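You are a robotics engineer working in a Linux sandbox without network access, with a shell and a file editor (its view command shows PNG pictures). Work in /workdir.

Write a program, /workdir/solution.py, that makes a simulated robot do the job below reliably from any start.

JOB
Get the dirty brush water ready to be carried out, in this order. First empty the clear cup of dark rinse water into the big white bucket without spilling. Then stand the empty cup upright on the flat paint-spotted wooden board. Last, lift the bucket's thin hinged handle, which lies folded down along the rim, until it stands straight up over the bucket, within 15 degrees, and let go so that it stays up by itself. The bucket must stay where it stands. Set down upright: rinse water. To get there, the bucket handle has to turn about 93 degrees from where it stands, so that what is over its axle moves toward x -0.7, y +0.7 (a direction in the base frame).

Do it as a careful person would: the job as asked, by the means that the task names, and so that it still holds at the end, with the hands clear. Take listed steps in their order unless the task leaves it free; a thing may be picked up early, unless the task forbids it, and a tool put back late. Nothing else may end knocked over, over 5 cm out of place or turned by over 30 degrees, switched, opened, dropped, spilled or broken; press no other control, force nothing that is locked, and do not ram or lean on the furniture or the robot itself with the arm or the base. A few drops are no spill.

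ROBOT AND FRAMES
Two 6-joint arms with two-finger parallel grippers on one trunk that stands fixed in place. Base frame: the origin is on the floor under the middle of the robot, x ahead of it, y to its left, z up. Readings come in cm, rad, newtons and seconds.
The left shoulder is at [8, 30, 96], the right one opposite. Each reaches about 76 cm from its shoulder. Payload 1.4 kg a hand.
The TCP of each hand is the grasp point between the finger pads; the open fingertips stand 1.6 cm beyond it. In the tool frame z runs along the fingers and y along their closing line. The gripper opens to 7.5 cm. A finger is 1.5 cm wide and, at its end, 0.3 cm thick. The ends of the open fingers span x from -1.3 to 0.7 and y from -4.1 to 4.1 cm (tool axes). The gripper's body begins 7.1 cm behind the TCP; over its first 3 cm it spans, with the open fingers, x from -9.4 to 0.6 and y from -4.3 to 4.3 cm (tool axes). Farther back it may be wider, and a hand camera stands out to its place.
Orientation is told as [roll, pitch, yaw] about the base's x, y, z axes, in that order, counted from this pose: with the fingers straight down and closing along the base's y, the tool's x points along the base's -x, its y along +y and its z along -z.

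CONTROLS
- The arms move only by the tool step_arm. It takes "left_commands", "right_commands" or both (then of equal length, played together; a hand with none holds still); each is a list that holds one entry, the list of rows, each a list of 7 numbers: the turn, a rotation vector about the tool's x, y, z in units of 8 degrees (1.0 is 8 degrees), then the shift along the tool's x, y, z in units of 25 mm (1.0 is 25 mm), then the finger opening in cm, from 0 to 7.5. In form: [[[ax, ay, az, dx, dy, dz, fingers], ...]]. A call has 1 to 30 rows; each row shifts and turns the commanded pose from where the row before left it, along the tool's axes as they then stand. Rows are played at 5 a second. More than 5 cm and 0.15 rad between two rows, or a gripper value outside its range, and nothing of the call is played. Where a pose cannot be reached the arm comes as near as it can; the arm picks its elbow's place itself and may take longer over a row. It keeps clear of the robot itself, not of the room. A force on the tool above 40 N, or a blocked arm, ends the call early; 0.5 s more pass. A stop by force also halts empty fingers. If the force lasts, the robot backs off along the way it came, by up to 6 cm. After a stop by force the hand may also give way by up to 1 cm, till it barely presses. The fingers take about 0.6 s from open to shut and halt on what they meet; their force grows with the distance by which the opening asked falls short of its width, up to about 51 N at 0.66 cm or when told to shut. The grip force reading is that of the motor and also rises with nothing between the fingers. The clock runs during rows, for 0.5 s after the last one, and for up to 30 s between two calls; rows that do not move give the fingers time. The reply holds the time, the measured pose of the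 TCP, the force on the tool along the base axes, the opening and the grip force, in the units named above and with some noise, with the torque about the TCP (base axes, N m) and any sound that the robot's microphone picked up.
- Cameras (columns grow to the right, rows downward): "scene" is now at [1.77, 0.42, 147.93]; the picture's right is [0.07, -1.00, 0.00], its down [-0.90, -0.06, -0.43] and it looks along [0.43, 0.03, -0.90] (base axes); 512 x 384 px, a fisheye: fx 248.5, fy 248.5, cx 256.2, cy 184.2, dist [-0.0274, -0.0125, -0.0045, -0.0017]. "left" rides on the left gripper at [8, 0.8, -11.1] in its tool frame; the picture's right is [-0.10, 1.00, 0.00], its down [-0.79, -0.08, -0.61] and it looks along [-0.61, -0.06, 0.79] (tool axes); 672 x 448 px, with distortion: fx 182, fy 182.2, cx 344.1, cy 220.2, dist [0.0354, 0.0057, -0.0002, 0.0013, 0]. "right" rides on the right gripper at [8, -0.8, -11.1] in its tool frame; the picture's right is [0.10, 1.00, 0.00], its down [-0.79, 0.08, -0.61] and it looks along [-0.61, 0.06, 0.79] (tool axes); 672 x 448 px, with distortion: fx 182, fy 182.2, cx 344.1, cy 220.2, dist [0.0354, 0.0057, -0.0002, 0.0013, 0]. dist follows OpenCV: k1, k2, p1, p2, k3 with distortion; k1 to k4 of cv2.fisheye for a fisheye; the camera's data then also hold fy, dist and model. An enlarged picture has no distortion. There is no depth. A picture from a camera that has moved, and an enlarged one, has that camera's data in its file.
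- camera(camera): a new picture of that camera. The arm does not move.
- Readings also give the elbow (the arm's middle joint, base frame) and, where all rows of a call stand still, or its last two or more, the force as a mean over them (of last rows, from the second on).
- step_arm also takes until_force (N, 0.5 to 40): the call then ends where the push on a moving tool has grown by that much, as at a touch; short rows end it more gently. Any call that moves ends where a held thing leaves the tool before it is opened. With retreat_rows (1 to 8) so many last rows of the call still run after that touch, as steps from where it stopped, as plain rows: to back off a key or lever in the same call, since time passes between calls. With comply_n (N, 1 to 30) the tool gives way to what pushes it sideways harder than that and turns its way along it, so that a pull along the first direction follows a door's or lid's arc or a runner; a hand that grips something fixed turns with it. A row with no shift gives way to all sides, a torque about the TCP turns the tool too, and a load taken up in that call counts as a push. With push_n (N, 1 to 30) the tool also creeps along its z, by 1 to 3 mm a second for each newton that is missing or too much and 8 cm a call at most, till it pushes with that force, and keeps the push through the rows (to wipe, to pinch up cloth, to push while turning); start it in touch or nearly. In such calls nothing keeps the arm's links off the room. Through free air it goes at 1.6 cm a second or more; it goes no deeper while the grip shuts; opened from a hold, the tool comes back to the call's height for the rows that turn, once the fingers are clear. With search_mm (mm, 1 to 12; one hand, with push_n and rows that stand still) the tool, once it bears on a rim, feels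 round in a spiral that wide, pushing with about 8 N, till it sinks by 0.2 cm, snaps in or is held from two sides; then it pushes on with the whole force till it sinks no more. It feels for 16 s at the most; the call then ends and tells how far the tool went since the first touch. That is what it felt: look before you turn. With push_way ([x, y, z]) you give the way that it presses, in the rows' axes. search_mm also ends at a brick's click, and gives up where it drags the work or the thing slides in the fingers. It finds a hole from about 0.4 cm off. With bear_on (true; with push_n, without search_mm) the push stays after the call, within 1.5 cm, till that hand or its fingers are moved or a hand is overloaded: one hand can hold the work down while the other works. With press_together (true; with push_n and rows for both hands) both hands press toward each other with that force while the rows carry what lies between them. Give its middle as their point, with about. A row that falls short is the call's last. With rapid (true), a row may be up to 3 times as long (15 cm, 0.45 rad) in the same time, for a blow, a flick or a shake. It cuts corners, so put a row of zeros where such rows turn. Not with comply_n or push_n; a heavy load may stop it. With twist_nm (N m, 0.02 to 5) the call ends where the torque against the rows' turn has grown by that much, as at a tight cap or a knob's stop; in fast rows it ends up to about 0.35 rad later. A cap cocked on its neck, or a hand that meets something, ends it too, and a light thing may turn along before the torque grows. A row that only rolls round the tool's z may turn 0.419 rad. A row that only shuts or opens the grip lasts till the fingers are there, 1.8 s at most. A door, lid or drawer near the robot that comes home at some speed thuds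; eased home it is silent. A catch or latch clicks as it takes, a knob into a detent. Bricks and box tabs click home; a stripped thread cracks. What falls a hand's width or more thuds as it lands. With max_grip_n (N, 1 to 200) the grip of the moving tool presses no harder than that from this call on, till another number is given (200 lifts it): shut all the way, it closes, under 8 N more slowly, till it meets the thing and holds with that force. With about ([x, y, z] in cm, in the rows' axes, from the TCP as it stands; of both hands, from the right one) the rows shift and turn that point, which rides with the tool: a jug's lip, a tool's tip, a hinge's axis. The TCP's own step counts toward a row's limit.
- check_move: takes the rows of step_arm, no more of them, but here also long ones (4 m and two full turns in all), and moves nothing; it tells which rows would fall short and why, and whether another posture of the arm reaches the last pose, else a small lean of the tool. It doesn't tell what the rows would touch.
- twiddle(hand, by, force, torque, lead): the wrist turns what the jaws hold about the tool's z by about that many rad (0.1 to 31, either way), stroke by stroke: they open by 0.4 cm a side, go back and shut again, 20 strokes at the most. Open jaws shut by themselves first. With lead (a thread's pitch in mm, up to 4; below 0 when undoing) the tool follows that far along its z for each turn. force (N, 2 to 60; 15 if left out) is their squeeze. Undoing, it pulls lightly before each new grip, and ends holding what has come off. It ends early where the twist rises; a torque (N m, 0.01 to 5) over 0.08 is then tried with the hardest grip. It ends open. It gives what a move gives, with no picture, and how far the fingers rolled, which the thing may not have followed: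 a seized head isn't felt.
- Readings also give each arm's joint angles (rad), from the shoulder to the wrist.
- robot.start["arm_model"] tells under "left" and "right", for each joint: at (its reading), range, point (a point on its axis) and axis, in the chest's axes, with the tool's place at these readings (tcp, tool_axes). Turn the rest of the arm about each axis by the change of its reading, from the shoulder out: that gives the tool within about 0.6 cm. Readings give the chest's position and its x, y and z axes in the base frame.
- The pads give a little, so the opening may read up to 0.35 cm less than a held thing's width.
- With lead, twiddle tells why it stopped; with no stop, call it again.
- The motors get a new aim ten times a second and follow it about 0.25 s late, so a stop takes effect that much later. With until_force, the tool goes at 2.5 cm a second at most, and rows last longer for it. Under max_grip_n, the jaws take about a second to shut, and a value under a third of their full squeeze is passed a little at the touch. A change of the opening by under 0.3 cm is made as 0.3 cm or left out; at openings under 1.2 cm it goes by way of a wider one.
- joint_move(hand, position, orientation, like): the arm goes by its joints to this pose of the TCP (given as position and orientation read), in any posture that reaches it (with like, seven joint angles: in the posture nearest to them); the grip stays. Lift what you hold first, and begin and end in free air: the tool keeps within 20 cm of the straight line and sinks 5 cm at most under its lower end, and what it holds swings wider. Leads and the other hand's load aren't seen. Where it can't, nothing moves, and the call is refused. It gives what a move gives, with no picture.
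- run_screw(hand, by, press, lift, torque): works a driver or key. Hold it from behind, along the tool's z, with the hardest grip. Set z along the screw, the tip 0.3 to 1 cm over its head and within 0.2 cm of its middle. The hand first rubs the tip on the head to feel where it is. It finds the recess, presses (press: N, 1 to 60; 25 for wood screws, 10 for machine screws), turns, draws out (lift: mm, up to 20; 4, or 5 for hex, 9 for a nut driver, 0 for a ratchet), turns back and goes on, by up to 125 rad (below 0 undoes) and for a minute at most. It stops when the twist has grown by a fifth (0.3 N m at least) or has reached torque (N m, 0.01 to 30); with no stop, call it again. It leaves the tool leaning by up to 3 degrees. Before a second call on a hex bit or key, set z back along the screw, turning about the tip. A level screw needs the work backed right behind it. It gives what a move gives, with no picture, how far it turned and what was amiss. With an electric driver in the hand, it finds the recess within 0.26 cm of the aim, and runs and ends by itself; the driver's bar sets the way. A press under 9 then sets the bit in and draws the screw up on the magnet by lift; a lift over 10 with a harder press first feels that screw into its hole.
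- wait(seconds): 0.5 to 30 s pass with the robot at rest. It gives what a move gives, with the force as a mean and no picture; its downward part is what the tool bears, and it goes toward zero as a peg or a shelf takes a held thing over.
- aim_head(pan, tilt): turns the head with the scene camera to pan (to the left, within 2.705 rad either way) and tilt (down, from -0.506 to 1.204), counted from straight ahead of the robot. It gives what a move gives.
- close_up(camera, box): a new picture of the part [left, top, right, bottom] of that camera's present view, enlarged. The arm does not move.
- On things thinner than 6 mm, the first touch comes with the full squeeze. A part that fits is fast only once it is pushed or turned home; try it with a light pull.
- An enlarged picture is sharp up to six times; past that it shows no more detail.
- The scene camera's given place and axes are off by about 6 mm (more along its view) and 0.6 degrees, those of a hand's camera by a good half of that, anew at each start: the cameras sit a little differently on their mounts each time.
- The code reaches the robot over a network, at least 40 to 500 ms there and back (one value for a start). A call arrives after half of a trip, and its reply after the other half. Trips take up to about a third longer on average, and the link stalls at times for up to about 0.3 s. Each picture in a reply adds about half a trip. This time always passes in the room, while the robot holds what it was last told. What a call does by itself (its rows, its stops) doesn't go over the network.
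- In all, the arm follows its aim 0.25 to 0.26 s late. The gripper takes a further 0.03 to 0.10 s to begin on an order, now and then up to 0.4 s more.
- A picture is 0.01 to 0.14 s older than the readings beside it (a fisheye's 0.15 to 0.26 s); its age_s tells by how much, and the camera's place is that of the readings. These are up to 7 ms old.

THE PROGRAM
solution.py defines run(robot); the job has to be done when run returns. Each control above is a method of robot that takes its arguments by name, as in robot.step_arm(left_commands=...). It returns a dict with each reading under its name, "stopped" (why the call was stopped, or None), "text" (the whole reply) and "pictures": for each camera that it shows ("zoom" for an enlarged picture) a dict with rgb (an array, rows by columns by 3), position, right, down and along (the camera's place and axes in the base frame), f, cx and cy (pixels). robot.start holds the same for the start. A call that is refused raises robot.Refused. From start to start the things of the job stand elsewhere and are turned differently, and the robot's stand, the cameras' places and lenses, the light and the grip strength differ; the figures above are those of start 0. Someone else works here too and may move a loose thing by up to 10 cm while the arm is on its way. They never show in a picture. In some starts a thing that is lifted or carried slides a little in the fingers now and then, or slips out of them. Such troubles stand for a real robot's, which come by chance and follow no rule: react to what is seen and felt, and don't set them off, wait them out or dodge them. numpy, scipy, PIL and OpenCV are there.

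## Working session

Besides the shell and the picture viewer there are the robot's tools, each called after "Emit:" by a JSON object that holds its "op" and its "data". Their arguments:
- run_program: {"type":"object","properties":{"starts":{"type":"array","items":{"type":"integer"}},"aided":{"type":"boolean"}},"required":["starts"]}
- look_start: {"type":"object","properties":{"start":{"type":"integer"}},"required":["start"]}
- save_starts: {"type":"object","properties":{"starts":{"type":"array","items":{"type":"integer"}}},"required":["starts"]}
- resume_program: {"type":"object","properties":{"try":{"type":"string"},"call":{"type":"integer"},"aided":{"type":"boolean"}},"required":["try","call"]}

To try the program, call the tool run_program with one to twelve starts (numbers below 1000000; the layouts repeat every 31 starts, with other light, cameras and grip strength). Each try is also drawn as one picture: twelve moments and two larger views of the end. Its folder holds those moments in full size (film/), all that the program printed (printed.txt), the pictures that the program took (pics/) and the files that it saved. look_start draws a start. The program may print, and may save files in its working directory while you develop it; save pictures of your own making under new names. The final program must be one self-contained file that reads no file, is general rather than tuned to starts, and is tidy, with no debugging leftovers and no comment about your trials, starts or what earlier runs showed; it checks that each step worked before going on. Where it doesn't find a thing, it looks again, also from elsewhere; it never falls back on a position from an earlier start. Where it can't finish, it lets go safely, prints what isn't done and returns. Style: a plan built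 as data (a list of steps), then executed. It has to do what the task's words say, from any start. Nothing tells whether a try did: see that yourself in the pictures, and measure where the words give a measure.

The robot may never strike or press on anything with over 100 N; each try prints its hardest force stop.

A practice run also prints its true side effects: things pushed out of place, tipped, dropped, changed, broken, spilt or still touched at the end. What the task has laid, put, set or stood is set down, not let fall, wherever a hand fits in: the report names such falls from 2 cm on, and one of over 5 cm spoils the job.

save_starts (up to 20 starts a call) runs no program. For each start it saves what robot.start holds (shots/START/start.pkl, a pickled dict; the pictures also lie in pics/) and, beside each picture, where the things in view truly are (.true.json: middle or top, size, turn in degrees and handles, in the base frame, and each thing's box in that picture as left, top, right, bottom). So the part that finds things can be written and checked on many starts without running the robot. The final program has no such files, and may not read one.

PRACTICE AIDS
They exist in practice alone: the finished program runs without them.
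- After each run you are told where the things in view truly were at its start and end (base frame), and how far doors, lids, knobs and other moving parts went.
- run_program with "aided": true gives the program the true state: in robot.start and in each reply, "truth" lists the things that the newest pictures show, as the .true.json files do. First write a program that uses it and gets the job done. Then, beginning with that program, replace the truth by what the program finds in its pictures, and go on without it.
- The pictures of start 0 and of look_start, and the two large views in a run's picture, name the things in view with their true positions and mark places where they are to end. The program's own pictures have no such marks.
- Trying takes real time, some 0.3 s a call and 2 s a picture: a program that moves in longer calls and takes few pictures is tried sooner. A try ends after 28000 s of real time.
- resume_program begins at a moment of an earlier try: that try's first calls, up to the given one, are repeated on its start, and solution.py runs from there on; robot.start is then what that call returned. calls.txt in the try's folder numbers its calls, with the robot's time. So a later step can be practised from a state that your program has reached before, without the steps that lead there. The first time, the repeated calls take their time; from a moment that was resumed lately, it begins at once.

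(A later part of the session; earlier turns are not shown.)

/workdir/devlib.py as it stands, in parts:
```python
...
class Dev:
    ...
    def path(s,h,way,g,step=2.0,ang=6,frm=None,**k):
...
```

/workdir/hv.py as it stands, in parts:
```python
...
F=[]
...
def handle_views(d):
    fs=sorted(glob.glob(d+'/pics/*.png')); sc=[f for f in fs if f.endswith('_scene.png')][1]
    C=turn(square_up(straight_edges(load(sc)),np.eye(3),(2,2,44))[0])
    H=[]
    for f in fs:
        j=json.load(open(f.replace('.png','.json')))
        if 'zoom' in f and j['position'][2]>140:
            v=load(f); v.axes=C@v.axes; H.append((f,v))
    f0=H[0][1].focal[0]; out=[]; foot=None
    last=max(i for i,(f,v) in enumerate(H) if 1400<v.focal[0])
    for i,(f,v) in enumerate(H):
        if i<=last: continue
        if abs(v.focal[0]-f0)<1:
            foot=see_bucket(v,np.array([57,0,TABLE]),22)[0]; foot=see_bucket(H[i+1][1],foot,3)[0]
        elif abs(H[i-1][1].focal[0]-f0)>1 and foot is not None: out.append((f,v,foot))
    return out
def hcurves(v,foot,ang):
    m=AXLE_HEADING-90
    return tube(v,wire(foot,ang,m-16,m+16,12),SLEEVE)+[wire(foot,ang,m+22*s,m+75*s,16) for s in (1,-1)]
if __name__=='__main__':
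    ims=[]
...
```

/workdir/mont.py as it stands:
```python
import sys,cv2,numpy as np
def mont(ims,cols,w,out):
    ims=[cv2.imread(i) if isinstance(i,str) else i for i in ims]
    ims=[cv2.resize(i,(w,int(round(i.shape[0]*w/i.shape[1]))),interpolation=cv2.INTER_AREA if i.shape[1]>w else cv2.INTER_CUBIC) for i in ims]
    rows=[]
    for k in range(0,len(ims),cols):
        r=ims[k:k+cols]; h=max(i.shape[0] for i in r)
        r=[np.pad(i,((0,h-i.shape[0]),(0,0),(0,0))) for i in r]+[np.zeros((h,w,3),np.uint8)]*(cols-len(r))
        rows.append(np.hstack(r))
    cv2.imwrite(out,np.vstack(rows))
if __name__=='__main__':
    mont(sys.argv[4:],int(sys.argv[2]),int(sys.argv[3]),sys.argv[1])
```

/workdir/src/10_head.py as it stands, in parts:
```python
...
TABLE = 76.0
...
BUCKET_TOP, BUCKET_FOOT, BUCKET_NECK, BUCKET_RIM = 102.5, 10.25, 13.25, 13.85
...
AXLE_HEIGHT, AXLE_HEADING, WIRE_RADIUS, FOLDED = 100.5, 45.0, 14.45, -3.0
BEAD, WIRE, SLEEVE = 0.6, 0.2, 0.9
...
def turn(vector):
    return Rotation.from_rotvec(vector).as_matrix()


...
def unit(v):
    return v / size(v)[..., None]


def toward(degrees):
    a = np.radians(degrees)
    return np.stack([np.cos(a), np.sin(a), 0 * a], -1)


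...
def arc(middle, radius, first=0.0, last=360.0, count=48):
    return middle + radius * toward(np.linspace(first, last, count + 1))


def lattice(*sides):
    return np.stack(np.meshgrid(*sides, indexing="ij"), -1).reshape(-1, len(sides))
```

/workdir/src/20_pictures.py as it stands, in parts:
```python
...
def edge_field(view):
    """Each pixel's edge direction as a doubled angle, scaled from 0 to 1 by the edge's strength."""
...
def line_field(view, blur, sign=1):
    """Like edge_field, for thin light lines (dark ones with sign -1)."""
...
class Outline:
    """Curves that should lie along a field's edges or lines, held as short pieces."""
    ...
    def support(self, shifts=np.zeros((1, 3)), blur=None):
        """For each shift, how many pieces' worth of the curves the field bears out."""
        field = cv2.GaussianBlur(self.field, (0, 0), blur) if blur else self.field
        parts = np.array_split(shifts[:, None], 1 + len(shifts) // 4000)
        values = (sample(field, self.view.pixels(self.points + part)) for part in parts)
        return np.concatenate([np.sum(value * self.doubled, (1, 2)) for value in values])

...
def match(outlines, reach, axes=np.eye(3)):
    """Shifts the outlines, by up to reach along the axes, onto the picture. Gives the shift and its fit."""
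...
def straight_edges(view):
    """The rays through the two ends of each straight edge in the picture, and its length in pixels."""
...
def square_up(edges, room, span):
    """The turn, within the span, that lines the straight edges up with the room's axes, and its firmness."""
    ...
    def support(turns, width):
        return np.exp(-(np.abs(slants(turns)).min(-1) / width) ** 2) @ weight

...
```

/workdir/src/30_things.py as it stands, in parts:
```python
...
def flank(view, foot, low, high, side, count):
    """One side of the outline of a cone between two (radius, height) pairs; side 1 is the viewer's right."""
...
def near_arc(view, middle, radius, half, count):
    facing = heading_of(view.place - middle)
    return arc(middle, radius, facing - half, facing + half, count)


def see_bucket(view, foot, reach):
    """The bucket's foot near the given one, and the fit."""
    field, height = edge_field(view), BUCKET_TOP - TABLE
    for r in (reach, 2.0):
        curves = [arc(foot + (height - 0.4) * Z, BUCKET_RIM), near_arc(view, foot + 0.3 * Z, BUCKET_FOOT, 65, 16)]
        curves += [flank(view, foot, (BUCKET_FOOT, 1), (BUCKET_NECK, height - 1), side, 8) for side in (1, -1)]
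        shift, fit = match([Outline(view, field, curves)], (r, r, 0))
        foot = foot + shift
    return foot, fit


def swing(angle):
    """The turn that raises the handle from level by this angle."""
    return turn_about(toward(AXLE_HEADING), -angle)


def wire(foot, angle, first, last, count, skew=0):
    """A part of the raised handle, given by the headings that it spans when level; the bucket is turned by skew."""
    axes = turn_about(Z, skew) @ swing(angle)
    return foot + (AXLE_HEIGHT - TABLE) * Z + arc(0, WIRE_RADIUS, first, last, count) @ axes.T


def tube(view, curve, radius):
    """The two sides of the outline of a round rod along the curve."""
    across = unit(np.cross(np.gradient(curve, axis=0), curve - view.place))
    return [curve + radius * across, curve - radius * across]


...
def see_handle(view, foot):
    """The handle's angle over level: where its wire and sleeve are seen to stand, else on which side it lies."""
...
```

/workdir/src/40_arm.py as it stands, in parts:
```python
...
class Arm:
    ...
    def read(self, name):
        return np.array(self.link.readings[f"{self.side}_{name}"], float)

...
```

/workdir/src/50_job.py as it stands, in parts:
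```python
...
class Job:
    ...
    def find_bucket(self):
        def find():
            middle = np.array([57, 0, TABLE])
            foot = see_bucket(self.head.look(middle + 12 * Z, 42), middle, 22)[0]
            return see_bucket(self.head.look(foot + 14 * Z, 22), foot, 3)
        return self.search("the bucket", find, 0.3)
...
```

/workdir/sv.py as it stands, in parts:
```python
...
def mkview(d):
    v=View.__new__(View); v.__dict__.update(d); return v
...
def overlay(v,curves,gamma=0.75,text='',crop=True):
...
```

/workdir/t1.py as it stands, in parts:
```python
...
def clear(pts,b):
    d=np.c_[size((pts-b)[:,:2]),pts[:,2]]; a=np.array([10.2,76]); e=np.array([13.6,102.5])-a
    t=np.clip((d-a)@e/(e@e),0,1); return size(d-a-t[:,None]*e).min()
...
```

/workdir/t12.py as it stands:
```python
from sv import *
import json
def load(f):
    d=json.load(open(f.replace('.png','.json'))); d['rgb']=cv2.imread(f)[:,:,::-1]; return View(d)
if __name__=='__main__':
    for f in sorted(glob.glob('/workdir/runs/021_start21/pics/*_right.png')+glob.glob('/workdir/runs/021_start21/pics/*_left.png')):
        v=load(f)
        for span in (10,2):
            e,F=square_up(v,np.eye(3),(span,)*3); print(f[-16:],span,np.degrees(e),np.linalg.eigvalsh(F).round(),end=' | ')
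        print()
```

View /workdir/v/a.png

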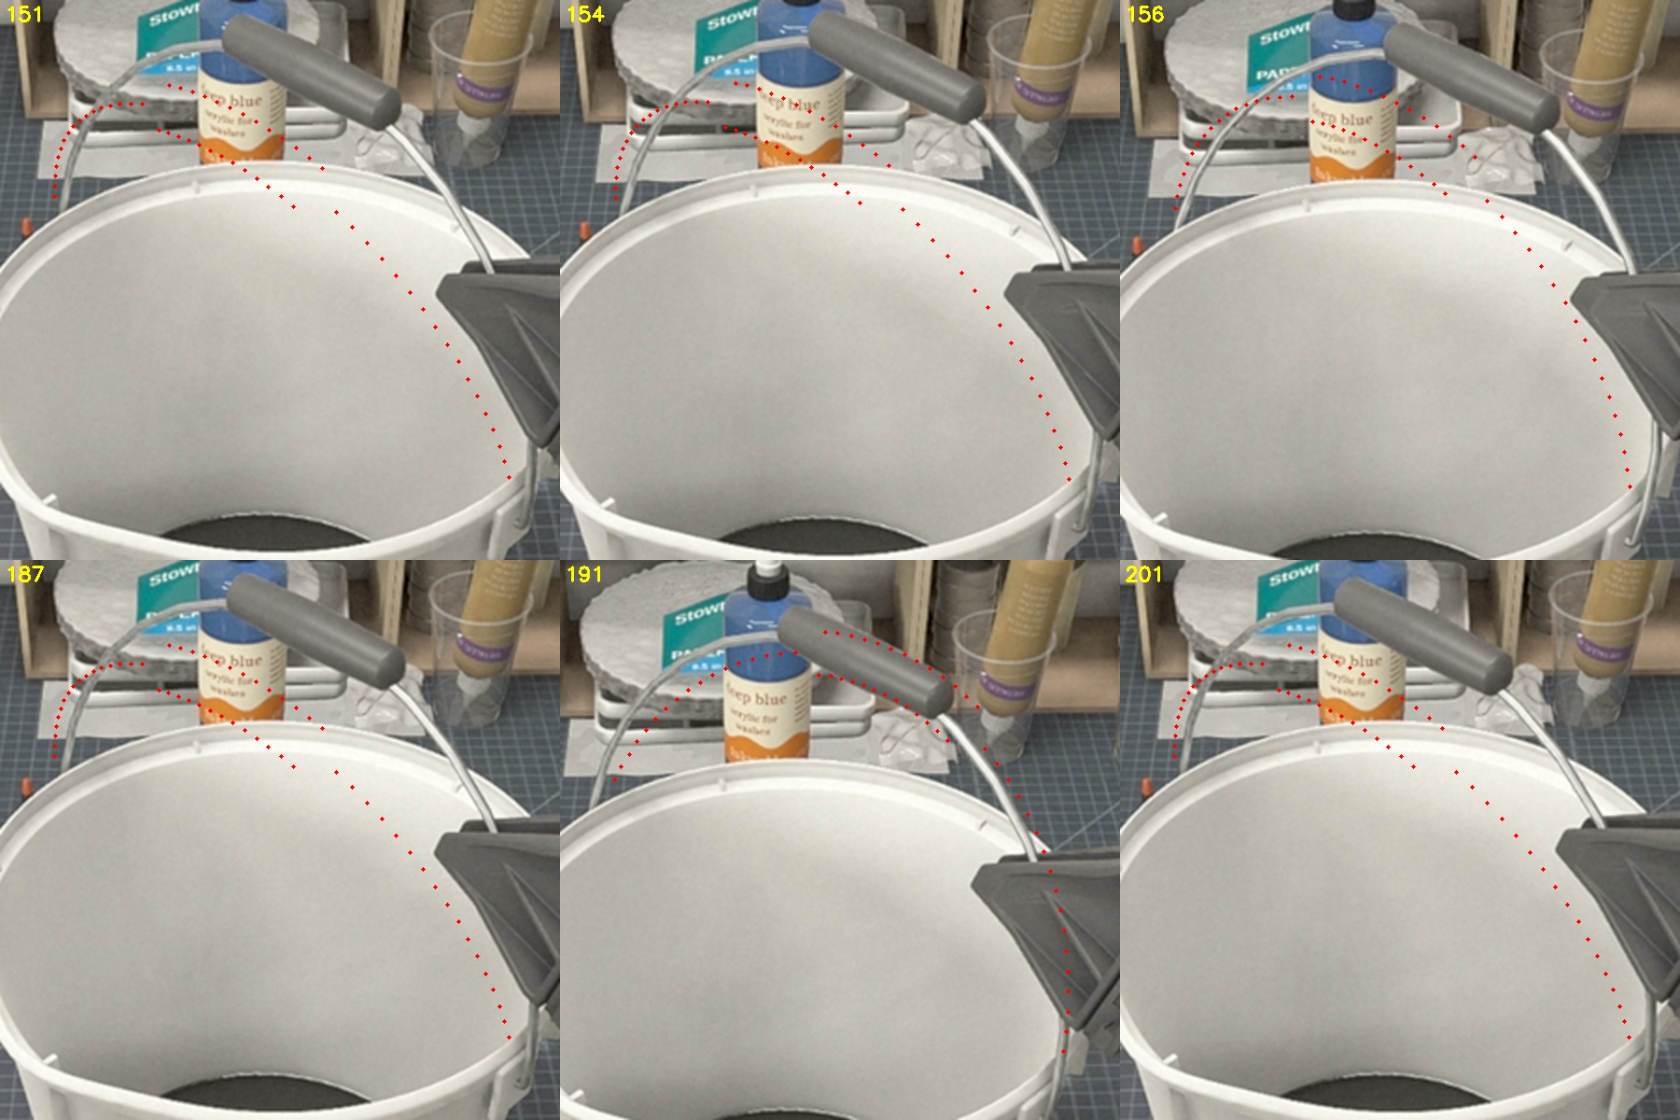

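Emit:
{"op": "save_starts", "data": {"starts": [103]}}

```text
shots/103: start.pkl, pics/000_scene.true.json, pics/000_right.true.json, pics/000_left.true.json
```

```bash
cd /workdir && cat src/10_head.py && cat src/40_arm.py | sed -n 1,80p; cat t18.py
```

```text
"""Empty the rinse cup into the bucket, stand it on the board and raise the bucket's handle.

Lengths are in cm and places in the base frame. The head camera finds the things; the hand
cameras, calibrated on the room's straight edges and on the fingers, guide the last centimetres.
"""
from contextlib import suppress

import cv2
import numpy as np
from scipy.spatial.transform import Rotation

TABLE = 76.0
CUP_HEIGHT, CUP_FOOT, CUP_RIM = 10.0, 2.65, 3.83
BUCKET_TOP, BUCKET_FOOT, BUCKET_NECK, BUCKET_RIM = 102.5, 10.25, 13.25, 13.85
BOARD_SIZE, BOARD_TOP = (11.0, 14.0), 76.6
AXLE_HEIGHT, AXLE_HEADING, WIRE_RADIUS, FOLDED = 100.5, 45.0, 14.45, -3.0
BEAD, WIRE, SLEEVE = 0.6, 0.2, 0.9

X, Y, Z = np.eye(3)
FINGERS_DOWN = np.diag([-1.0, 1.0, -1.0])
FINGER_CORNER = np.array([0.65, 0.0, 1.55])
LEAN = 60.0


class Failed(Exception):
    """A step of the job could not be done."""


class Slipped(Failed):
    """A move was cut short because something left the fingers."""


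class OutOfReach(Failed):
    """A move ended where the arm could go no further."""


# ---------------------------------------------------------------- geometry

def turn(vector):
    return Rotation.from_rotvec(vector).as_matrix()


def turn_about(axis, degrees):
    return turn(axis * np.radians(degrees))


def turn_of(matrix):
    return Rotation.from_matrix(matrix).as_rotvec()


def size(v):
    return np.linalg.norm(v, axis=-1)


def unit(v):
    return v / size(v)[..., None]


def toward(degrees):
    a = np.radians(degrees)
    return np.stack([np.cos(a), np.sin(a), 0 * a], -1)


def heading_of(v):
    return np.degrees(np.arctan2(v[1], v[0]))


def at_height(point, z):
    return np.array([point[0], point[1], z])


def hand_axes(heading, lean, roll=0.0):
    """Tool axes with the fingers leaning from straight down toward the heading, then rolled."""
    return turn_about(Z, heading) @ turn_about(Y, -lean) @ FINGERS_DOWN @ turn_about(Z, roll)


def arc(middle, radius, first=0.0, last=360.0, count=48):
    return middle + radius * toward(np.linspace(first, last, count + 1))


def lattice(*sides):
    return np.stack(np.meshgrid(*sides, indexing="ij"), -1).reshape(-1, len(sides))


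# ---------------------------------------------------------------- the robot

class Link:
    """Calls the robot and keeps its newest readings."""

    def __init__(self, robot):
        self.robot, self.readings = robot, dict(robot.start)

    def __call__(self, control, **arguments):
        reply = getattr(self.robot, control)(**arguments)
        self.readings.update(reply)
        return reply

    def view(self, camera, box=None):
        if box is None:
            return View(self("camera", camera=camera)["pictures"][camera])
        return View(self("close_up", camera=camera, box=box)["pictures"]["zoom"])


class Head:
    """The scene camera, aimed at the table and levelled on the room's straight edges."""

    def __init__(self, link):
        self.link, self.whole, self.correction, self.room = link, None, np.eye(3), np.eye(3)

    def level(self):
        """Finds the room's axes and the camera's small turn on its mount."""
        self.aim(0.0, 0.85)
        error = square_up(straight_edges(self.whole), np.eye(3), (2, 2, 44))[0]
        self.room = turn(-error[2] * Z) if abs(error[2]) > np.radians(2.5) else np.eye(3)
        self.correction = self.room @ turn(error)

    def aim(self, pan, tilt):
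        self.link("aim_head", pan=pan, tilt=tilt)
        self.link("wait", seconds=0.5)
        self.whole = self.link.view("scene")

    def look(self, point, radius):
        view = self.link.view("scene", self.whole.box(point, radius))
        view.axes = self.correction @ view.axes
        return view


class Arm:
    """One arm, moved by its true pose: the readings corrected by the joints' offsets."""

    JOINTS = [0, 1, 3, 4, 5, 6]

    def __init__(self, link, side):
        self.link, self.side = link, side
        self.outward = 1 if side == "left" else -1
        model, chest = link.readings["arm_model"][side], np.array(link.readings["chest position"])
        axes = np.array(link.readings["chest axes"])
        self.zero, self.range = np.array(model["at"])[self.JOINTS], np.array(model["range"])[self.JOINTS]
        self.points = np.array(model["point"])[self.JOINTS] @ axes + chest
        self.hinges = unit(np.array(model["axis"])[self.JOINTS] @ axes)
        self.tool = np.array(model["tcp"]) @ axes + chest, turn(turn_of((np.array(model["tool_axes"]) @ axes).T))
        self.forget()
        self.mount, self.lens = np.zeros(3), None
        self.opening = 7.5

    def read(self, name):
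        return np.array(self.link.readings[f"{self.side}_{name}"], float)

    def joints(self):
        return self.read("joint angles")[self.JOINTS] + self.offsets

    def chain(self, joints):
        """The tool's place and axes, and each joint's point and axis."""
        axes, shift, points, hinges = np.eye(3), np.zeros(3), [], []
        for point, hinge, bend in zip(self.points, self.hinges, turn(self.hinges * (joints - self.zero)[:, None])):
            points.append(axes @ point + shift)
            hinges.append(axes @ hinge)
            shift, axes = shift + axes @ (point - bend @ point), axes @ bend
        return axes @ self.tool[0] + shift, axes @ self.tool[1], np.array(points), np.array(hinges)

    def solve(self, place, axes, joints):
        """The joint angles nearest to this pose, and whether they reach it."""
        for _ in range(40):
            now, now_axes, points, hinges = self.chain(joints)
from sv import *
import time,sv
sv.dbg=lambda *a: F.append(round(float(a[1]),2))
for d in sorted(glob.glob('/workdir/runs/02[12]_*')):
    out=[]
    for n,name,v,a,k,r,t in pickle.load(open(d+'/seen.pkl','rb')):
        if name=='see_handle':
            F=[]; t0=time.time(); ang=see_handle(mkview(v),*a); out.append(f"{ang-90+t['bucket handle']['now']:.0f}{F}" if 'bucket handle' in t else '')
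    if out: print(d[-7:],*out[:4],round(time.time()-t0,1))
```

```bash
cd /workdir && python3 - <<'EOF'
import json
j=json.load(open('shots/103/pics/000_scene.true.json'))
for t in (j if isinstance(j,list) else j.get('things',j)):
    if 'bucket' in str(t): print(t)
EOF
cat > t19.py <<'EOF'
from hv import *
d='/workdir/runs/024_start103'
V=handle_views(d)
ims=[]
for i in (1,6):
    f,v,foot=V[i]
    edges, thin = edge_field(v), line_field(v, 1.2) + line_field(v, 1.2, -1)
    middle, shifts = AXLE_HEADING - 90, lattice(*[(-0.15, 0, 0.15)] * 3)
    R=[]
    for angle in range(56,112,2):
      best=[]
      for skew in range(-9,10,3):
        sleeve = wire(foot, angle, middle - 16, middle + 16, 12, skew)
        ends = [wire(foot, angle, middle + 22 * side, middle + 75 * side, 16, skew) for side in (1, -1)]
        o = [Outline(v, edges, tube(v, sleeve, SLEEVE)), Outline(v, thin, ends)]
        s=[x.support(shifts)/56 for x in o]; k=np.argmax(s[0]+s[1])
        sh,ft=match(o,(0.6,0.6,0.6))
        best.append((round(float(s[0][k]+s[1][k]),2),round(float(s[0][k]),2),round(float(s[1][k]),2),skew,round(float(ft),2),sh.round(2)))
      print(angle,max(best,key=lambda b:b[0])[:4],max(best,key=lambda b:b[4])[3:])
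    ims.append(overlay(v,hcurves(v,foot,78 if i==1 else 70)+[arc(foot+(BUCKET_TOP-TABLE-0.4)*Z,BUCKET_RIM)],text=os.path.basename(f)[:3]))
mont(ims,2,800,'/workdir/v/a.png')
EOF
python3 t19.py
```

```text
{'name': 'bucket', 'centre': [60.0, -3.0, 89.2], 'size': [28.0, 27.6, 26.5], 'yaw': 45.0, 'tilt': 0, 'foot_top_z': [76.0, 102.5], 'box': [210, 218, 305, 318]}
{'name': 'bucket handle', 'centre': [69.4, -12.4, 99.8], 'handles': [[70.3, -13.3, 99.7]], 'moves': 'turns', 'axis': [0.71, 0.71, 0.0], 'pivot': [60.0, -3.0, 100.5], 'now': 93.0, 'shut_open': [93.0, -93.0], 'box': [295, 244, 307, 274]}
56 (0.05, 0.03, 0.02, -6) (3, 0.28, array([-0.81,  0.75, -0.79]))
58 (0.05, 0.02, 0.02, -9) (9, 0.3, array([-0.77,  0.79, -0.79]))
60 (0.07, 0.04, 0.04, -6) (3, 0.29, array([-0.86,  0.62, -0.72]))
62 (0.08, 0.04, 0.04, -6) (3, 0.29, array([-0.86,  0.25, -0.75]))
64 (0.05, 0.04, 0.01, -9) (-3, 0.29, array([-0.88,  0.66, -0.68]))
66 (0.07, 0.04, 0.03, -9) (3, 0.29, array([-0.86, -0.12, -0.78]))
68 (0.14, 0.09, 0.05, 9) (-9, 0.27, array([-0.82,  0.01, -0.61]))
70 (0.15, 0.1, 0.05, 3) (-6, 0.27, array([-0.32, -0.24, -0.79]))
72 (0.18, 0.14, 0.05, -9) (0, 0.3, array([-0.66,  0.79,  0.55]))
74 (0.24, 0.16, 0.07, 6) (3, 0.33, array([0.88, 0.76, 0.  ]))
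76 (0.23, 0.14, 0.09, -3) (0, 0.35, array([0.13, 0.68, 0.69]))
78 (0.24, 0.14, 0.1, 3) (0, 0.36, array([0.08, 0.45, 0.79]))
80 (0.24, 0.09, 0.15, 3) (0, 0.37, array([0.88, 0.31, 0.42]))
82 (0.23, 0.06, 0.17, 6) (0, 0.39, array([0.68, 0.02, 0.65]))
84 (0.23, 0.07, 0.16, 6) (0, 0.38, array([ 0.73, -0.2 ,  0.76]))
86 (0.24, 0.15, 0.09, 0) (0, 0.35, array([ 0.88, -0.41,  0.79]))
88 (0.26, 0.14, 0.11, 0) (3, 0.33, array([ 0.36, -0.69,  0.79]))
90 (0.26, 0.14, 0.12, 0) (9, 0.32, array([ 0.21, -0.75, -0.71]))
92 (0.21, 0.08, 0.13, 0) (3, 0.31, array([-0.86, -0.31, -0.75]))
94 (0.22, 0.07, 0.15, 0) (0, 0.3, array([ 0.58, -0.7 ,  0.66]))
96 (0.21, 0.1, 0.1, 3) (3, 0.35, array([-0.26, -0.3 , -0.79]))
98 (0.26, 0.1, 0.16, 6) (3, 0.37, array([-0.58, -0.57, -0.32]))
100 (0.27, 0.09, 0.19, 6) (3, 0.35, array([ 0.58, -0.79, -0.75]))
102 (0.28, 0.09, 0.19, 6) (3, 0.33, array([ 0.09, -0.72, -0.22]))
104 (0.2, 0.03, 0.16, 6) (6, 0.32, array([ 0.88, -0.06,  0.46]))
106 (0.23, 0.12, 0.11, 9) (6, 0.3, array([ 0.19, -0.28,  0.64]))
108 (0.2, 0.14, 0.06, 9) (6, 0.3, array([ 0.79, -0.39,  0.61]))
110 (0.16, 0.12, 0.05, 9) (6, 0.26, array([ 0.17, -0.75,  0.51]))
56 (0.18, 0.14, 0.04, -6) (-6, 0.29, array([ 0.54,  0.09, -0.79]))
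58 (0.17, 0.12, 0.05, -3) (-6, 0.29, array([-0.52, -0.15, -0.31]))
60 (0.21, 0.19, 0.02, -6) (-9, 0.3, array([-0.88, -0.52, -0.26]))
62 (0.22, 0.16, 0.06, -9) (-9, 0.29, array([-0.88, -0.79, -0.31]))
64 (0.25, 0.17, 0.08, -6) (0, 0.34, array([-0.3 ,  0.78,  0.65]))
66 (0.28, 0.18, 0.1, -3) (3, 0.37, array([0.88, 0.68, 0.06]))
68 (0.26, 0.18, 0.08, -3) (0, 0.39, array([0.82, 0.65, 0.32]))
70 (0.25, 0.14, 0.11, 6) (0, 0.42, array([0.84, 0.36, 0.32]))
72 (0.22, 0.09, 0.14, 3) (0, 0.43, array([0.79, 0.14, 0.4 ]))
74 (0.24, 0.06, 0.17, 3) (0, 0.42, array([0.62, 0.08, 0.66]))
76 (0.19, 0.06, 0.13, 6) (0, 0.45, array([ 0.88, -0.18,  0.64]))
78 (0.18, 0.05, 0.13, 9) (0, 0.44, array([ 0.88, -0.36,  0.76]))
80 (0.2, 0.11, 0.09, 3) (0, 0.4, array([ 0.86, -0.76,  0.74]))
82 (0.23, 0.13, 0.09, 0) (-3, 0.27, array([-0.21,  0.24,  0.32]))
84 (0.25, 0.13, 0.12, 0) (-3, 0.27, array([-0.58, -0.1 ,  0.7 ]))
86 (0.21, 0.13, 0.08, 0) (0, 0.28, array([ 0.52, -0.42,  0.12]))
88 (0.13, -0.0, 0.13, -3) (0, 0.28, array([ 0.84, -0.71,  0.11]))
90 (0.1, -0.02, 0.12, -3) (0, 0.3, array([ 0.84, -0.68,  0.06]))
92 (0.16, 0.06, 0.1, 9) (3, 0.28, array([-0.88, -0.32, -0.74]))
94 (0.19, 0.09, 0.1, 6) (3, 0.34, array([-0.54, -0.66, -0.68]))
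96 (0.23, 0.13, 0.1, 9) (3, 0.31, array([-0.34, -0.79, -0.44]))
98 (0.26, 0.14, 0.12, 6) (6, 0.31, array([-0.88,  0.02,  0.74]))
100 (0.26, 0.11, 0.14, 9) (9, 0.3, array([-0.68, -0.3 ,  0.1 ]))
102 (0.24, 0.11, 0.13, 9) (6, 0.32, array([ 0.66, -0.09,  0.78]))
104 (0.17, 0.05, 0.12, 9) (6, 0.3, array([ 0.17, -0.46,  0.78]))
106 (0.18, 0.11, 0.07, 6) (6, 0.3, array([ 0.86, -0.52,  0.79]))
108 (0.17, 0.09, 0.08, 3) (9, 0.26, array([ 0.71, -0.74,  0.26]))
110 (0.15, 0.09, 0.06, 3) (9, 0.23, array([ 0.21, -0.74,  0.72]))
```

View /workdir/v/a.png

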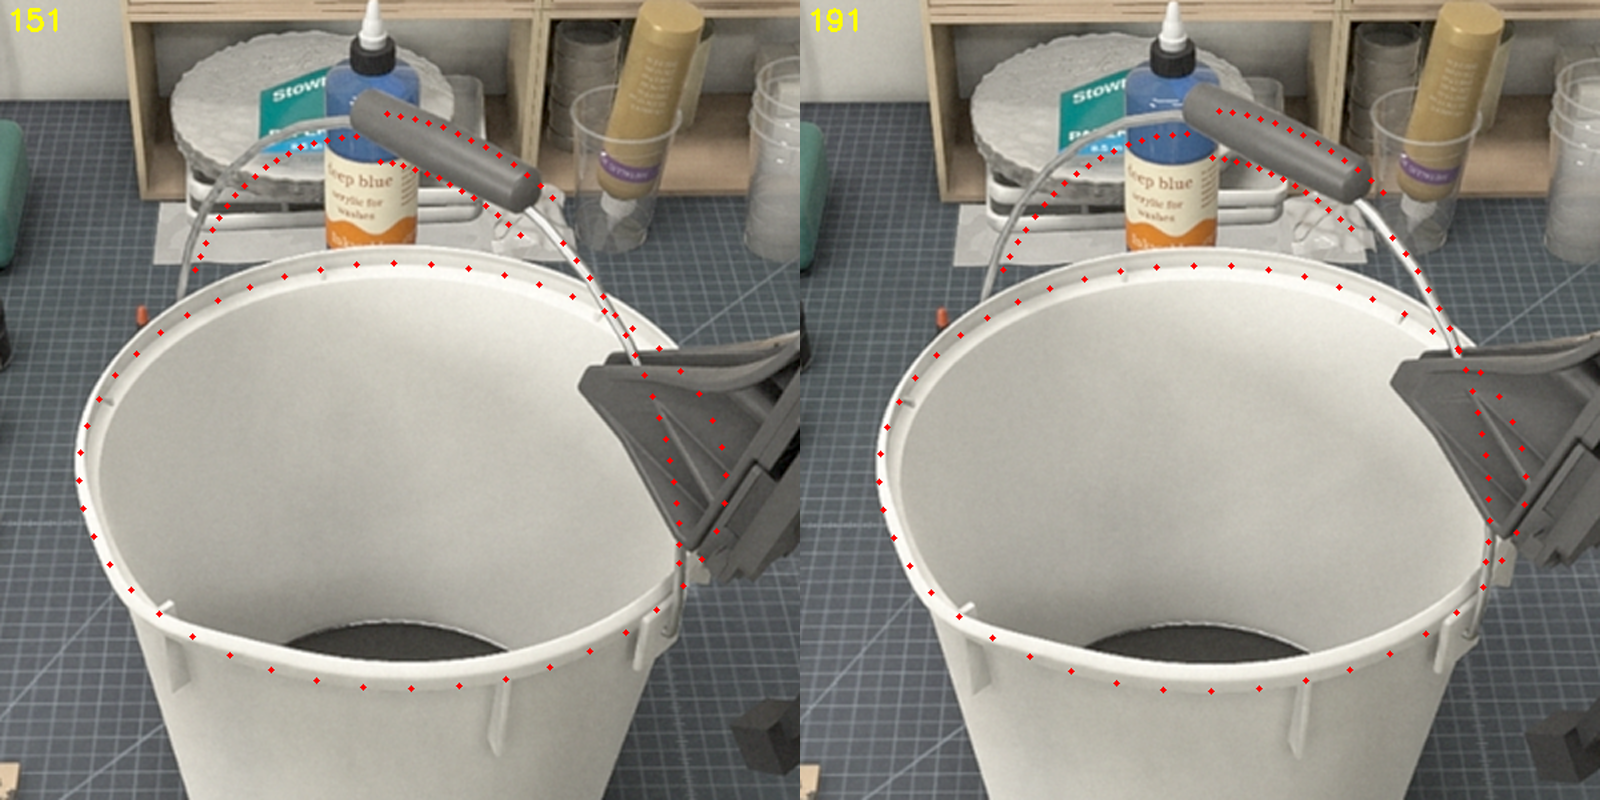

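```bash
cd /workdir && cat sv.py | head -50; cat > t20.py <<'EOF'
from hv import *
import pickle
def bucket3(view, foot):
    field, height = edge_field(view), BUCKET_TOP - TABLE
    for r in (2.0, 0.3):
        curves = [arc(foot + (height - 0.4) * Z, BUCKET_RIM), near_arc(view, foot + 0.3 * Z, BUCKET_FOOT, 65, 16)]
        curves += [flank(view, foot, (BUCKET_FOOT, 1), (BUCKET_NECK, height - 1), side, 8) for side in (1, -1)]
        shift, fit = match([Outline(view, field, curves)], (r, r, r))
        foot = foot + shift
    return foot, fit
if __name__=='__main__':
  D=[]
  for d in sorted(glob.glob('/workdir/runs/02[0123]_*')):
    if not os.path.exists(d+'/seen.pkl'): continue
    b=None
    for n,name,v,a,k,r,t in pickle.load(open(d+'/seen.pkl','rb')):
        if name=='see_bucket': b=(v,r)
        if name=='see_handle' and 'bucket handle' in t:
            D.append((d[-11:],b[0],b[1],v,90-t['bucket handle']['now'],t.get('bucket')))
  pickle.dump(D,open('handle_data.pkl','wb')); print(len(D))
  seen=set()
  for name,bv,br,v,ang,tb in D:
    if name in seen: continue
    seen.add(name); f,fit=bucket3(mkview(bv),br[0]); print(name,(f-br[0]).round(2),round(br[1],2),round(fit,2), None if tb is None else (br[0]-tb['centre']).round(2)[:2])
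EOF
python3 t20.py
```

```text
"""show: python3 sv.py run name n1,n2 [cols] -- overlays of the last curves matched"""
import sys,glob,pickle,cv2,numpy as np
from mont import mont
np.set_printoptions(precision=2,suppress=True,linewidth=200)
for f in sorted(glob.glob('/workdir/src/[1-9][0-9]_*.py')): exec(open(f).read())
_m=match; LAST=[]
def match(o,reach,axes=np.eye(3)):
    s,f=_m(o,reach,axes); LAST[:]=[c.points+s for c in o]; return s,f
def mkview(d):
    v=View.__new__(View); v.__dict__.update(d); return v
def seen(run):
    f=sorted(glob.glob(f'/workdir/runs/{run}*/seen.pkl') if '_' not in run else glob.glob(f'/workdir/runs/{run}/seen.pkl'))[-1]
    return pickle.load(open(f,'rb'))
def overlay(v,curves,gamma=0.75,text='',crop=True):
    im=(255*(v.rgb[:,:,::-1]/255.)**gamma).astype(np.uint8); x0=y0=0
    if crop and len(curves):
        u=np.vstack([v.pixels(c) for c in curves]); m=(u.min(0)+u.max(0))/2; h=int(min((u.max(0)-u.min(0)).max()*0.62,400)); x0,y0=int(m[0]-h),int(m[1]-h)
        im=cv2.warpAffine(im,np.float32([[1,0,-x0],[0,1,-y0]]),(2*h,2*h))
    k=600/im.shape[1]; im=cv2.resize(im,None,fx=k,fy=k,interpolation=cv2.INTER_CUBIC)
    for c in curves:
        for u in v.pixels(c): cv2.circle(im,(int((u[0]-x0+.5)*k),int((u[1]-y0+.5)*k)),2,(0,0,255),-1)
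    if v.axes[2,1]>0.3: im=im[::-1,::-1].copy()
    cv2.putText(im,text,(5,22),0,0.7,(0,255,255),2); return im
if __name__=='__main__':
    ims=[]
    for spec in sys.argv[2:]:
        run,ns=spec.split(':'); ns=[int(x) for x in ns.split(',')]
        for n,name,d,a,k,r,t in seen(run):
            if n in ns and (len(sys.argv[1])>1 or d["place"][2]<140):
                v=mkview(d); LAST[:]=[]; r2=globals()[name](v,*a,**k); print(run,n,name,r,r2); ims.append(overlay(v,LAST,text=f'{run} {n}'))
    c=int(sys.argv[1][0]); mont(ims,c,min(600,1500//c),'/workdir/v/a.png')
165
/020_start1 [ 0.52 -0.03 -0.83] 0.48 0.73 [-0.4   0.31]
020_start12 [-0.36 -0.09  0.69] 0.56 0.74 [0.32 0.25]
/020_start2 [-0.5   0.05  0.9 ] 0.52 0.73 [-0.79 -0.01]
/020_start3 [-0.41 -0.03  0.62] 0.59 0.74 [-0.39 -0.1 ]
/020_start4 [-0.34  0.01  0.54] 0.57 0.7 [-0.65  0.69]
/020_start5 [-0.36  0.02  0.33] 0.68 0.75 [-0.21 -0.09]
/020_start6 [-0.06  0.    0.06] 0.73 0.73 [ 0.05 -0.42]
/020_start7 [-0.52  0.02  0.75] 0.55 0.7 [ 0.08 -0.01]
021_start10 [ 0.21  0.01 -0.21] 0.72 0.74 [-0.92 -0.08]
021_start11 [-0.27  0.06  0.61] 0.6 0.75 [-0.92 -0.51]
021_start14 [ 0.17 -0.02 -0.17] 0.7 0.71 [-1.18 -0.27]
021_start15 [-0.3   0.02  0.33] 0.66 0.72 [-1.25 -0.74]
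021_start16 [ 0.29  0.03 -0.29] 0.68 0.74 [0.29 0.18]
021_start18 [-0.5  0.1  0.9] 0.53 0.75 [-0.94  0.16]
021_start19 [-0.27  0.    0.41] 0.6 0.7 [-0.94 -0.07]
021_start20 [-0.22 -0.02  0.23] 0.72 0.74 [-0.17  0.14]
021_start21 [-0.57 -0.04  0.85] 0.54 0.75 [-0.46  0.13]
021_start26 [-1.02  0.25  2.  ] 0.51 0.74 [-0.68 -0.26]
021_start27 [-0.37  0.    0.66] 0.58 0.73 [-0.44  0.48]
/021_start9 [-0.34  0.02  0.4 ] 0.62 0.71 [-0.89  0.22]
022_start14 [ 0.56  0.05 -0.81] 0.5 0.73 [-2.08 -0.27]
022_start21 [-0.54 -0.05  0.85] 0.57 0.76 [-0.53  0.18]
022_start22 [-0.36 -0.02  0.37] 0.65 0.76 [-0.52  1.04]
022_start23 [-0.3   0.02  0.37] 0.64 0.73 [-0.08 -0.38]
022_start24 [ 0.32 -0.02 -0.42] 0.62 0.74 [ 0.06 -0.37]
022_start25 [-0.2   0.02  0.19] 0.71 0.73 [-0.17  0.79]
022_start30 [-0.48  0.05  0.89] 0.54 0.72 [-0.65  0.41]
023_start21 [-0.47 -0.06  0.77] 0.56 0.74 [-0.62  0.23]
023_start28 [-0.34  0.04  0.94] 0.52 0.75 [-0.49 -0.23]
023_start29 [-0.32  0.    0.54] 0.59 0.74 [-0.42 -0.22]
/023_start8 [-0.54  0.03  1.13] 0.52 0.73 [-0.35  0.21]
```

```bash
cd /workdir && cat > t21.py <<'EOF'
from t20 import *
from multiprocessing import Pool
D=pickle.load(open('handle_data.pkl','rb'))
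def prep(i):
    name,bv,br,v,ang,tb=D[i]
    return name,v,br[0],bucket3(mkview(bv),bucket3(mkview(bv),br[0])[0])[0],ang
if __name__=='__main__':
    with Pool(os.cpu_count()) as p: E=p.map(prep,range(len(D)))
    # unaided runs
    for d in sorted(glob.glob('/workdir/runs/024_*')):
        fs=sorted(glob.glob(d+'/pics/*.png')); sc=[f for f in fs if f.endswith('_scene.png')][1]
        C=turn(square_up(straight_edges(load(sc)),np.eye(3),(2,2,44))[0]); H=[]
        for f in fs:
            j=json.load(open(f.replace('.png','.json')))
            if 'zoom' in f and j['position'][2]>140:
                v=load(f); v.axes=C@v.axes; H.append((f,v))
        f0=H[0][1].focal[0]; foot=None
        last=max(i for i,(f,v) in enumerate(H) if 1400<v.focal[0])
        for i,(f,v) in enumerate(H):
            if i<=last: continue
            if abs(v.focal[0]-f0)<1:
                foot=see_bucket(v,np.array([57,0,TABLE]),22)[0]; foot=see_bucket(H[i+1][1],foot,3)[0]; f3=bucket3(H[i+1][1],bucket3(H[i+1][1],foot)[0]); print(d[-8:],(f3[0]-foot).round(2),round(f3[1],2))
            elif abs(H[i-1][1].focal[0]-f0)>1 and foot is not None: E.append((d[-12:]+':'+os.path.basename(f)[:3],dict(v.__dict__),foot,f3[0],None))
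    pickle.dump(E,open('handle_data2.pkl','wb')); print(len(E),os.cpu_count())
EOF
time python3 t21.py
```

```text
start100 [-0.62  0.02  1.02] 0.7
start101 [-0.    0.01  0.02] 0.74
start102 [-0.39  0.01  0.63] 0.75
start103 [-0.75  0.03  1.48] 0.73
start103 [-0.79  0.03  1.5 ] 0.73
start103 [-0.75 -0.06  1.45] 0.73
start103 [-0.79 -0.07  1.43] 0.73
start104 [-0.3   0.03  0.6 ] 0.72
start105 [-0.57  0.05  0.92] 0.75
start106 [-0.4   0.05  0.59] 0.73
start107 [-0.5   0.12  1.04] 0.74
start108 [ 0.27  0.05 -0.29] 0.74
start110 [-0.57  0.01  1.5 ] 0.75
235 2
real	0m19.574s
user	0m27.331s
sys	0m1.703s
```

```bash
cd /workdir && cat > t22.py <<'EOF'
from t20 import *
from multiprocessing import Pool
E=pickle.load(open('handle_data2.pkl','rb'))
def scan(view,foot,straight,angles=np.arange(60,121),half=16,R=1.0,skews=range(-6,7,3),SL=SLEEVE):
    edges, thin = edge_field(view), line_field(view, 1.2) + line_field(view, 1.2, -1)
    middle, shifts = AXLE_HEADING - 90, lattice(*[(-0.15, 0, 0.15)] * 3)
    def fit(angle, skew):
        sleeve = wire(foot, angle, middle - half, middle + half, 12, skew)
        if straight:
            c=foot+(AXLE_HEIGHT-TABLE)*Z
            sleeve=c+R*(np.linspace(sleeve[0],sleeve[-1],13)-c)
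        ends = [wire(foot, angle, middle + 22 * side, middle + 75 * side, 16, skew) for side in (1, -1)]
        outlines = [Outline(view, edges, tube(view, sleeve, SL)), Outline(view, thin, ends)]
        return sum(o.support(shifts) for o in outlines).max() / sum(len(o.points) for o in outlines)
    return np.convolve([max(fit(a, s) for s in skews) for a in angles],np.ones(3)/3,'same')
def one(i):
    name,v,f2,f3,ang=E[i]; v=mkview(v); out=[]
    for foot,st in ((f2,0),(f3,0)):
        s=scan(v,foot,st); k=s.argmax(); other=s[np.abs(np.arange(61)-k)>8].max()
        out.append((60+k,s[k],other))
    return out
if __name__=='__main__':
    with Pool(2) as p: R=p.map(one,range(len(E)))
    pickle.dump(R,open('t22.pkl','wb'))
    for m in (0,1):
        up=[(e,r[m]) for e,r in zip(E,R) if e[4] is not None and 60<e[4]<120]; dn=[(e,r[m]) for e,r in zip(E,R) if e[4] is not None and e[4]<30]
        err=np.array([r[0]-e[4] for e,r in up]); print('err',np.percentile(err,(0,5,50,95,100)),'true',np.percentile([r[1] for e,r in up],(0,5,50,100)),'margin',np.percentile([r[1]-r[2] for e,r in up],(0,5,50)),'false',np.percentile([r[1] for e,r in dn],(50,95,100)))
    for e,r in zip(E,R):
        if '103' in e[0]: print(e[0],np.array(r).round(2).tolist())
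EOF
time python3 t22.py
```

```text
err [-6.3  -2.92 -0.9   1.18  2.  ] true [0.32 0.37 0.44 0.57] margin [0.01 0.06 0.14] false [0.19 0.21 0.22]
err [-1.6 -1.1 -0.3  0.4  0.6] true [0.38 0.39 0.46 0.59] margin [0.07 0.09 0.16] false [0.19 0.21 0.22]
024_start103:132 [[107.0, 0.19, 0.19], [102.0, 0.19, 0.17]]
024_start103:151 [[100.0, 0.28, 0.26], [83.0, 0.37, 0.26]]
024_start103:154 [[98.0, 0.28, 0.26], [75.0, 0.38, 0.3]]
024_start103:156 [[82.0, 0.26, 0.23], [69.0, 0.43, 0.23]]
024_start103:165 [[98.0, 0.2, 0.19], [106.0, 0.19, 0.15]]
024_start103:187 [[100.0, 0.29, 0.27], [82.0, 0.39, 0.27]]
024_start103:191 [[66.0, 0.28, 0.25], [73.0, 0.4, 0.28]]
024_start103:194 [[99.0, 0.35, 0.32], [93.0, 0.47, 0.29]]
024_start103:197 [[97.0, 0.35, 0.32], [90.0, 0.43, 0.28]]
024_start103:201 [[100.0, 0.3, 0.29], [85.0, 0.37, 0.27]]
024_start103:204 [[63.0, 0.25, 0.25], [72.0, 0.43, 0.28]]
024_start103:212 [[98.0, 0.2, 0.18], [107.0, 0.2, 0.15]]
024_start103:228 [[101.0, 0.29, 0.26], [82.0, 0.38, 0.27]]
024_start103:232 [[64.0, 0.27, 0.23], [74.0, 0.39, 0.27]]
024_start103:240 [[98.0, 0.2, 0.19], [102.0, 0.21, 0.18]]
024_start103:258 [[100.0, 0.28, 0.28], [82.0, 0.36, 0.27]]
024_start103:262 [[64.0, 0.26, 0.24], [72.0, 0.37, 0.29]]
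real	0m38.174s
user	1m11.140s
sys	0m3.252s
```

```bash
cd /workdir && cat > t23.py <<'EOF'
from t22 import *
up=[e for e in E if e[4] is not None and 60<e[4]<120][::3]
res={}
for name,v,f2,f3,ang in up:
    v=mkview(v); ed=edge_field(v); th=line_field(v,1.2)+line_field(v,1.2,-1); c=f3+(AXLE_HEIGHT-TABLE)*Z; sh=lattice(*[(-0.07,0,0.07)]*3); m=AXLE_HEADING-90
    for rad in (13.9,14.05,14.2,14.35,14.5,14.65):
        for SL in (0.8,0.9,1.0):
            for L in (3.0,3.6,4.2):
                s=c+np.linspace(rad*toward(m)-L*toward(m+90),rad*toward(m)+L*toward(m+90),13)@swing(ang).T
                res.setdefault(('s',rad,SL,L),[]).append(Outline(v,ed,tube(v,s,SL)).support(sh).max()/24)
    res.setdefault(('arc',),[]).append(Outline(v,ed,tube(v,wire(f3,ang,m-16,m+16,12),0.9)).support(sh).max()/24)
    ends=[wire(f3,ang,m+22*s,m+75*s,16) for s in (1,-1)]
    res.setdefault(('thin',),[]).append(Outline(v,th,ends).support(sh).max()/32)
    for w in (0.15,0.2,0.25): res.setdefault(('tube',w),[]).append(Outline(v,ed,sum([tube(v,e,w) for e in ends],[])).support(sh).max()/64)
for k,x in sorted(res.items(),key=lambda kv:-np.mean(kv[1])):
    if k[0]!='s' or np.mean(x)>0.55: print(k,round(np.mean(x),3),round(np.min(x),3))
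print(max((round(np.mean(x),3),k) for k,x in res.items() if k[0]=='s'))
EOF
time python3 t23.py
```

```text
('s', 14.35, 0.9, 3.6) 0.654 0.505
('s', 14.35, 0.9, 3.0) 0.649 0.498
('s', 14.2, 0.9, 3.6) 0.646 0.465
('s', 14.35, 0.9, 4.2) 0.644 0.453
('s', 14.2, 0.9, 3.0) 0.644 0.5
('s', 14.2, 0.9, 4.2) 0.638 0.436
('s', 14.5, 0.9, 3.6) 0.611 0.278
('s', 14.5, 0.9, 3.0) 0.601 0.322
('s', 14.2, 1.0, 3.0) 0.599 0.41
('s', 14.5, 0.9, 4.2) 0.595 0.411
('s', 14.35, 1.0, 3.0) 0.593 0.427
('s', 14.35, 1.0, 3.6) 0.578 0.432
('s', 14.2, 1.0, 3.6) 0.577 0.435
('s', 14.05, 0.9, 4.2) 0.564 0.323
('s', 14.2, 1.0, 4.2) 0.563 0.295
('s', 14.35, 1.0, 4.2) 0.559 0.401
('s', 14.05, 0.9, 3.0) 0.557 0.364
('s', 14.05, 0.9, 3.6) 0.555 0.366
('arc',) 0.478 0.362
('thin',) 0.458 0.192
('tube', 0.2) 0.434 0.223
('tube', 0.15) 0.434 0.228
('tube', 0.25) 0.418 0.199
(np.float64(0.654), ('s', 14.35, 0.9, 3.6))
real	0m2.533s
user	0m2.501s
sys	0m0.223s
```

```bash
cd /workdir && cp -r src src_024 && python3 - <<'EOF'
import re
p='src/30_things.py'; s=open(p).read()
s=s.replace('''    for r in (reach, 2.0):
        curves = [arc(foot + (height''','''    for r in (reach, np.minimum(reach, 2)):
        curves = [arc(foot + (height''')
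s=s.replace("shift, fit = match([Outline(view, field, curves)], (r, r, 0))\n        foot = foot + shift\n    return foot, fit\n\n\ndef swing","shift, fit = match([Outline(view, field, curves)], r)\n        foot = foot + shift\n    return foot, fit\n\n\ndef swing")
s=s.replace('''        sleeve = wire(foot, angle, middle - 16, middle + 16, 12, skew)
''','''        a, b = wire(foot, angle, middle - 8, middle + 8, 1, skew)
        sleeve = (a + b) / 2 + np.outer(np.linspace(-3.6, 3.6, 13), unit(b - a))
''')
open(p,'w').write(s)
p='src/50_job.py'; s=open(p).read()
s=s.replace("middle, 22)[0]","middle, (22, 22, 0))[0]").replace("foot + 14 * Z, 22), foot, 3)","foot + 14 * Z, 22), foot, (3, 3, 0))")
open(p,'w').write(s)
EOF
diff -r src src_024; grep -n "see_bucket" src/*.py dev.py 2>/dev/null
cat > t24.py <<'EOF'
from hv import *
import pickle,time
from multiprocessing import Pool
E=pickle.load(open('handle_data2.pkl','rb'))
def one(i):
    name,v,f2,f3,ang=E[i]; v=mkview(v); t=time.time()
    f,fit=see_bucket(v,f2,(2,2,3)); t=time.time()-t; F.clear(); a=see_handle(v,f); b=list(F); F.clear(); a3=see_handle(v,f3)
    return f-f3,fit,a,b,a3,list(F),t
if __name__=='__main__':
    with Pool(2) as p: R=p.map(one,range(len(E)))
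    d=np.array([r[0] for r in R]); print(np.percentile(d,(0,5,50,95,100),axis=0),np.percentile([r[1] for r in R],(0,5,50)),np.mean([r[-1] for r in R]))
    for k in (2,4):
        up=[(e,r[k:]) for e,r in zip(E,R) if e[4] is not None and 60<e[4]<120]; dn=[(e,r[k:]) for e,r in zip(E,R) if e[4] is not None and e[4]<30]
        print('err',np.percentile([r[0]-e[4] for e,r in up],(0,5,50,95,100)),'true',np.percentile([r[1][0] for e,r in up],(0,5,50,100)),'false',np.percentile([r[1][0] for e,r in dn],(50,95,100)),'far',np.percentile([r[1][-1] for e,r in dn],(50,95,100)))
        print(sorted(r[k+1][0] for e,r in zip(E,R) if e[4] is None))
EOF
time python3 t24.py
```

```text
diff -r src/30_things.py src_024/30_things.py
27c27
<     for r in (reach, np.minimum(reach, 2)):
---
>     for r in (reach, 2.0):
30c30
<         shift, fit = match([Outline(view, field, curves)], r)
---
>         shift, fit = match([Outline(view, field, curves)], (r, r, 0))
80,81c80
<         a, b = wire(foot, angle, middle - 8, middle + 8, 1, skew)
<         sleeve = (a + b) / 2 + np.outer(np.linspace(-3.6, 3.6, 13), unit(b - a))
---
>         sleeve = wire(foot, angle, middle - 16, middle + 16, 12, skew)
diff -r src/50_job.py src_024/50_job.py
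76,77c76,77
<             foot = see_bucket(self.head.look(middle + 12 * Z, 42), middle, (22, 22, 0))[0]
<             return see_bucket(self.head.look(foot + 14 * Z, 22), foot, (3, 3, 0))
---
>             foot = see_bucket(self.head.look(middle + 12 * Z, 42), middle, 22)[0]
>             return see_bucket(self.head.look(foot + 14 * Z, 22), foot, 3)
src/30_things.py:24:def see_bucket(view, foot, reach):
src/50_job.py:76:            foot = see_bucket(self.head.look(middle + 12 * Z, 42), middle, (22, 22, 0))[0]
src/50_job.py:77:            return see_bucket(self.head.look(foot + 14 * Z, 22), foot, (3, 3, 0))
[[-0.44 -0.12 -0.09]
 [-0.3  -0.07 -0.04]
 [-0.12 -0.02  0.08]
 [ 0.07  0.03  0.21]
 [ 0.11  0.06  0.32]] [0.45 0.47 0.53] 0.0807186299181999
err [-1.3  -0.7   0.1   0.64  0.8 ] true [0.44 0.47 0.52 0.65] false [0.19 0.2  0.21] far [0.23 0.26 0.26]
[0.15, 0.16, 0.16, 0.17, 0.18, 0.18, 0.19, 0.19, 0.19, 0.19, 0.19, 0.2, 0.2, 0.44, 0.45, 0.45, 0.46, 0.46, 0.46, 0.46, 0.47, 0.47, 0.47, 0.48, 0.48, 0.48, 0.48, 0.48, 0.49, 0.49, 0.49, 0.49, 0.49, 0.5, 0.5, 0.5, 0.5, 0.5, 0.5, 0.5, 0.51, 0.51, 0.51, 0.51, 0.52, 0.52, 0.52, 0.52, 0.53, 0.54, 0.54, 0.54, 0.54, 0.55, 0.55, 0.55, 0.55, 0.55, 0.55, 0.57, 0.57, 0.58, 0.58, 0.58, 0.58, 0.59, 0.59, 0.6, 0.6, 0.63]
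err [-1.3 -0.8  0.   0.6  0.8] true [0.45 0.47 0.52 0.64] false [0.19 0.2  0.21] far [0.23 0.25 0.26]
[0.15, 0.16, 0.16, 0.17, 0.18, 0.19, 0.19, 0.19, 0.19, 0.19, 0.19, 0.2, 0.2, 0.45, 0.45, 0.45, 0.46, 0.46, 0.47, 0.47, 0.47, 0.47, 0.47, 0.48, 0.48, 0.48, 0.49, 0.49, 0.49, 0.49, 0.49, 0.49, 0.49, 0.49, 0.5, 0.5, 0.5, 0.5, 0.5, 0.5, 0.5, 0.5, 0.5, 0.51, 0.51, 0.52, 0.52, 0.52, 0.52, 0.53, 0.54, 0.54, 0.54, 0.55, 0.55, 0.55, 0.55, 0.55, 0.56, 0.57, 0.57, 0.57, 0.58, 0.58, 0.58, 0.58, 0.59, 0.6, 0.6, 0.62]
real	0m49.584s
user	1m31.022s
sys	0m5.457s
```

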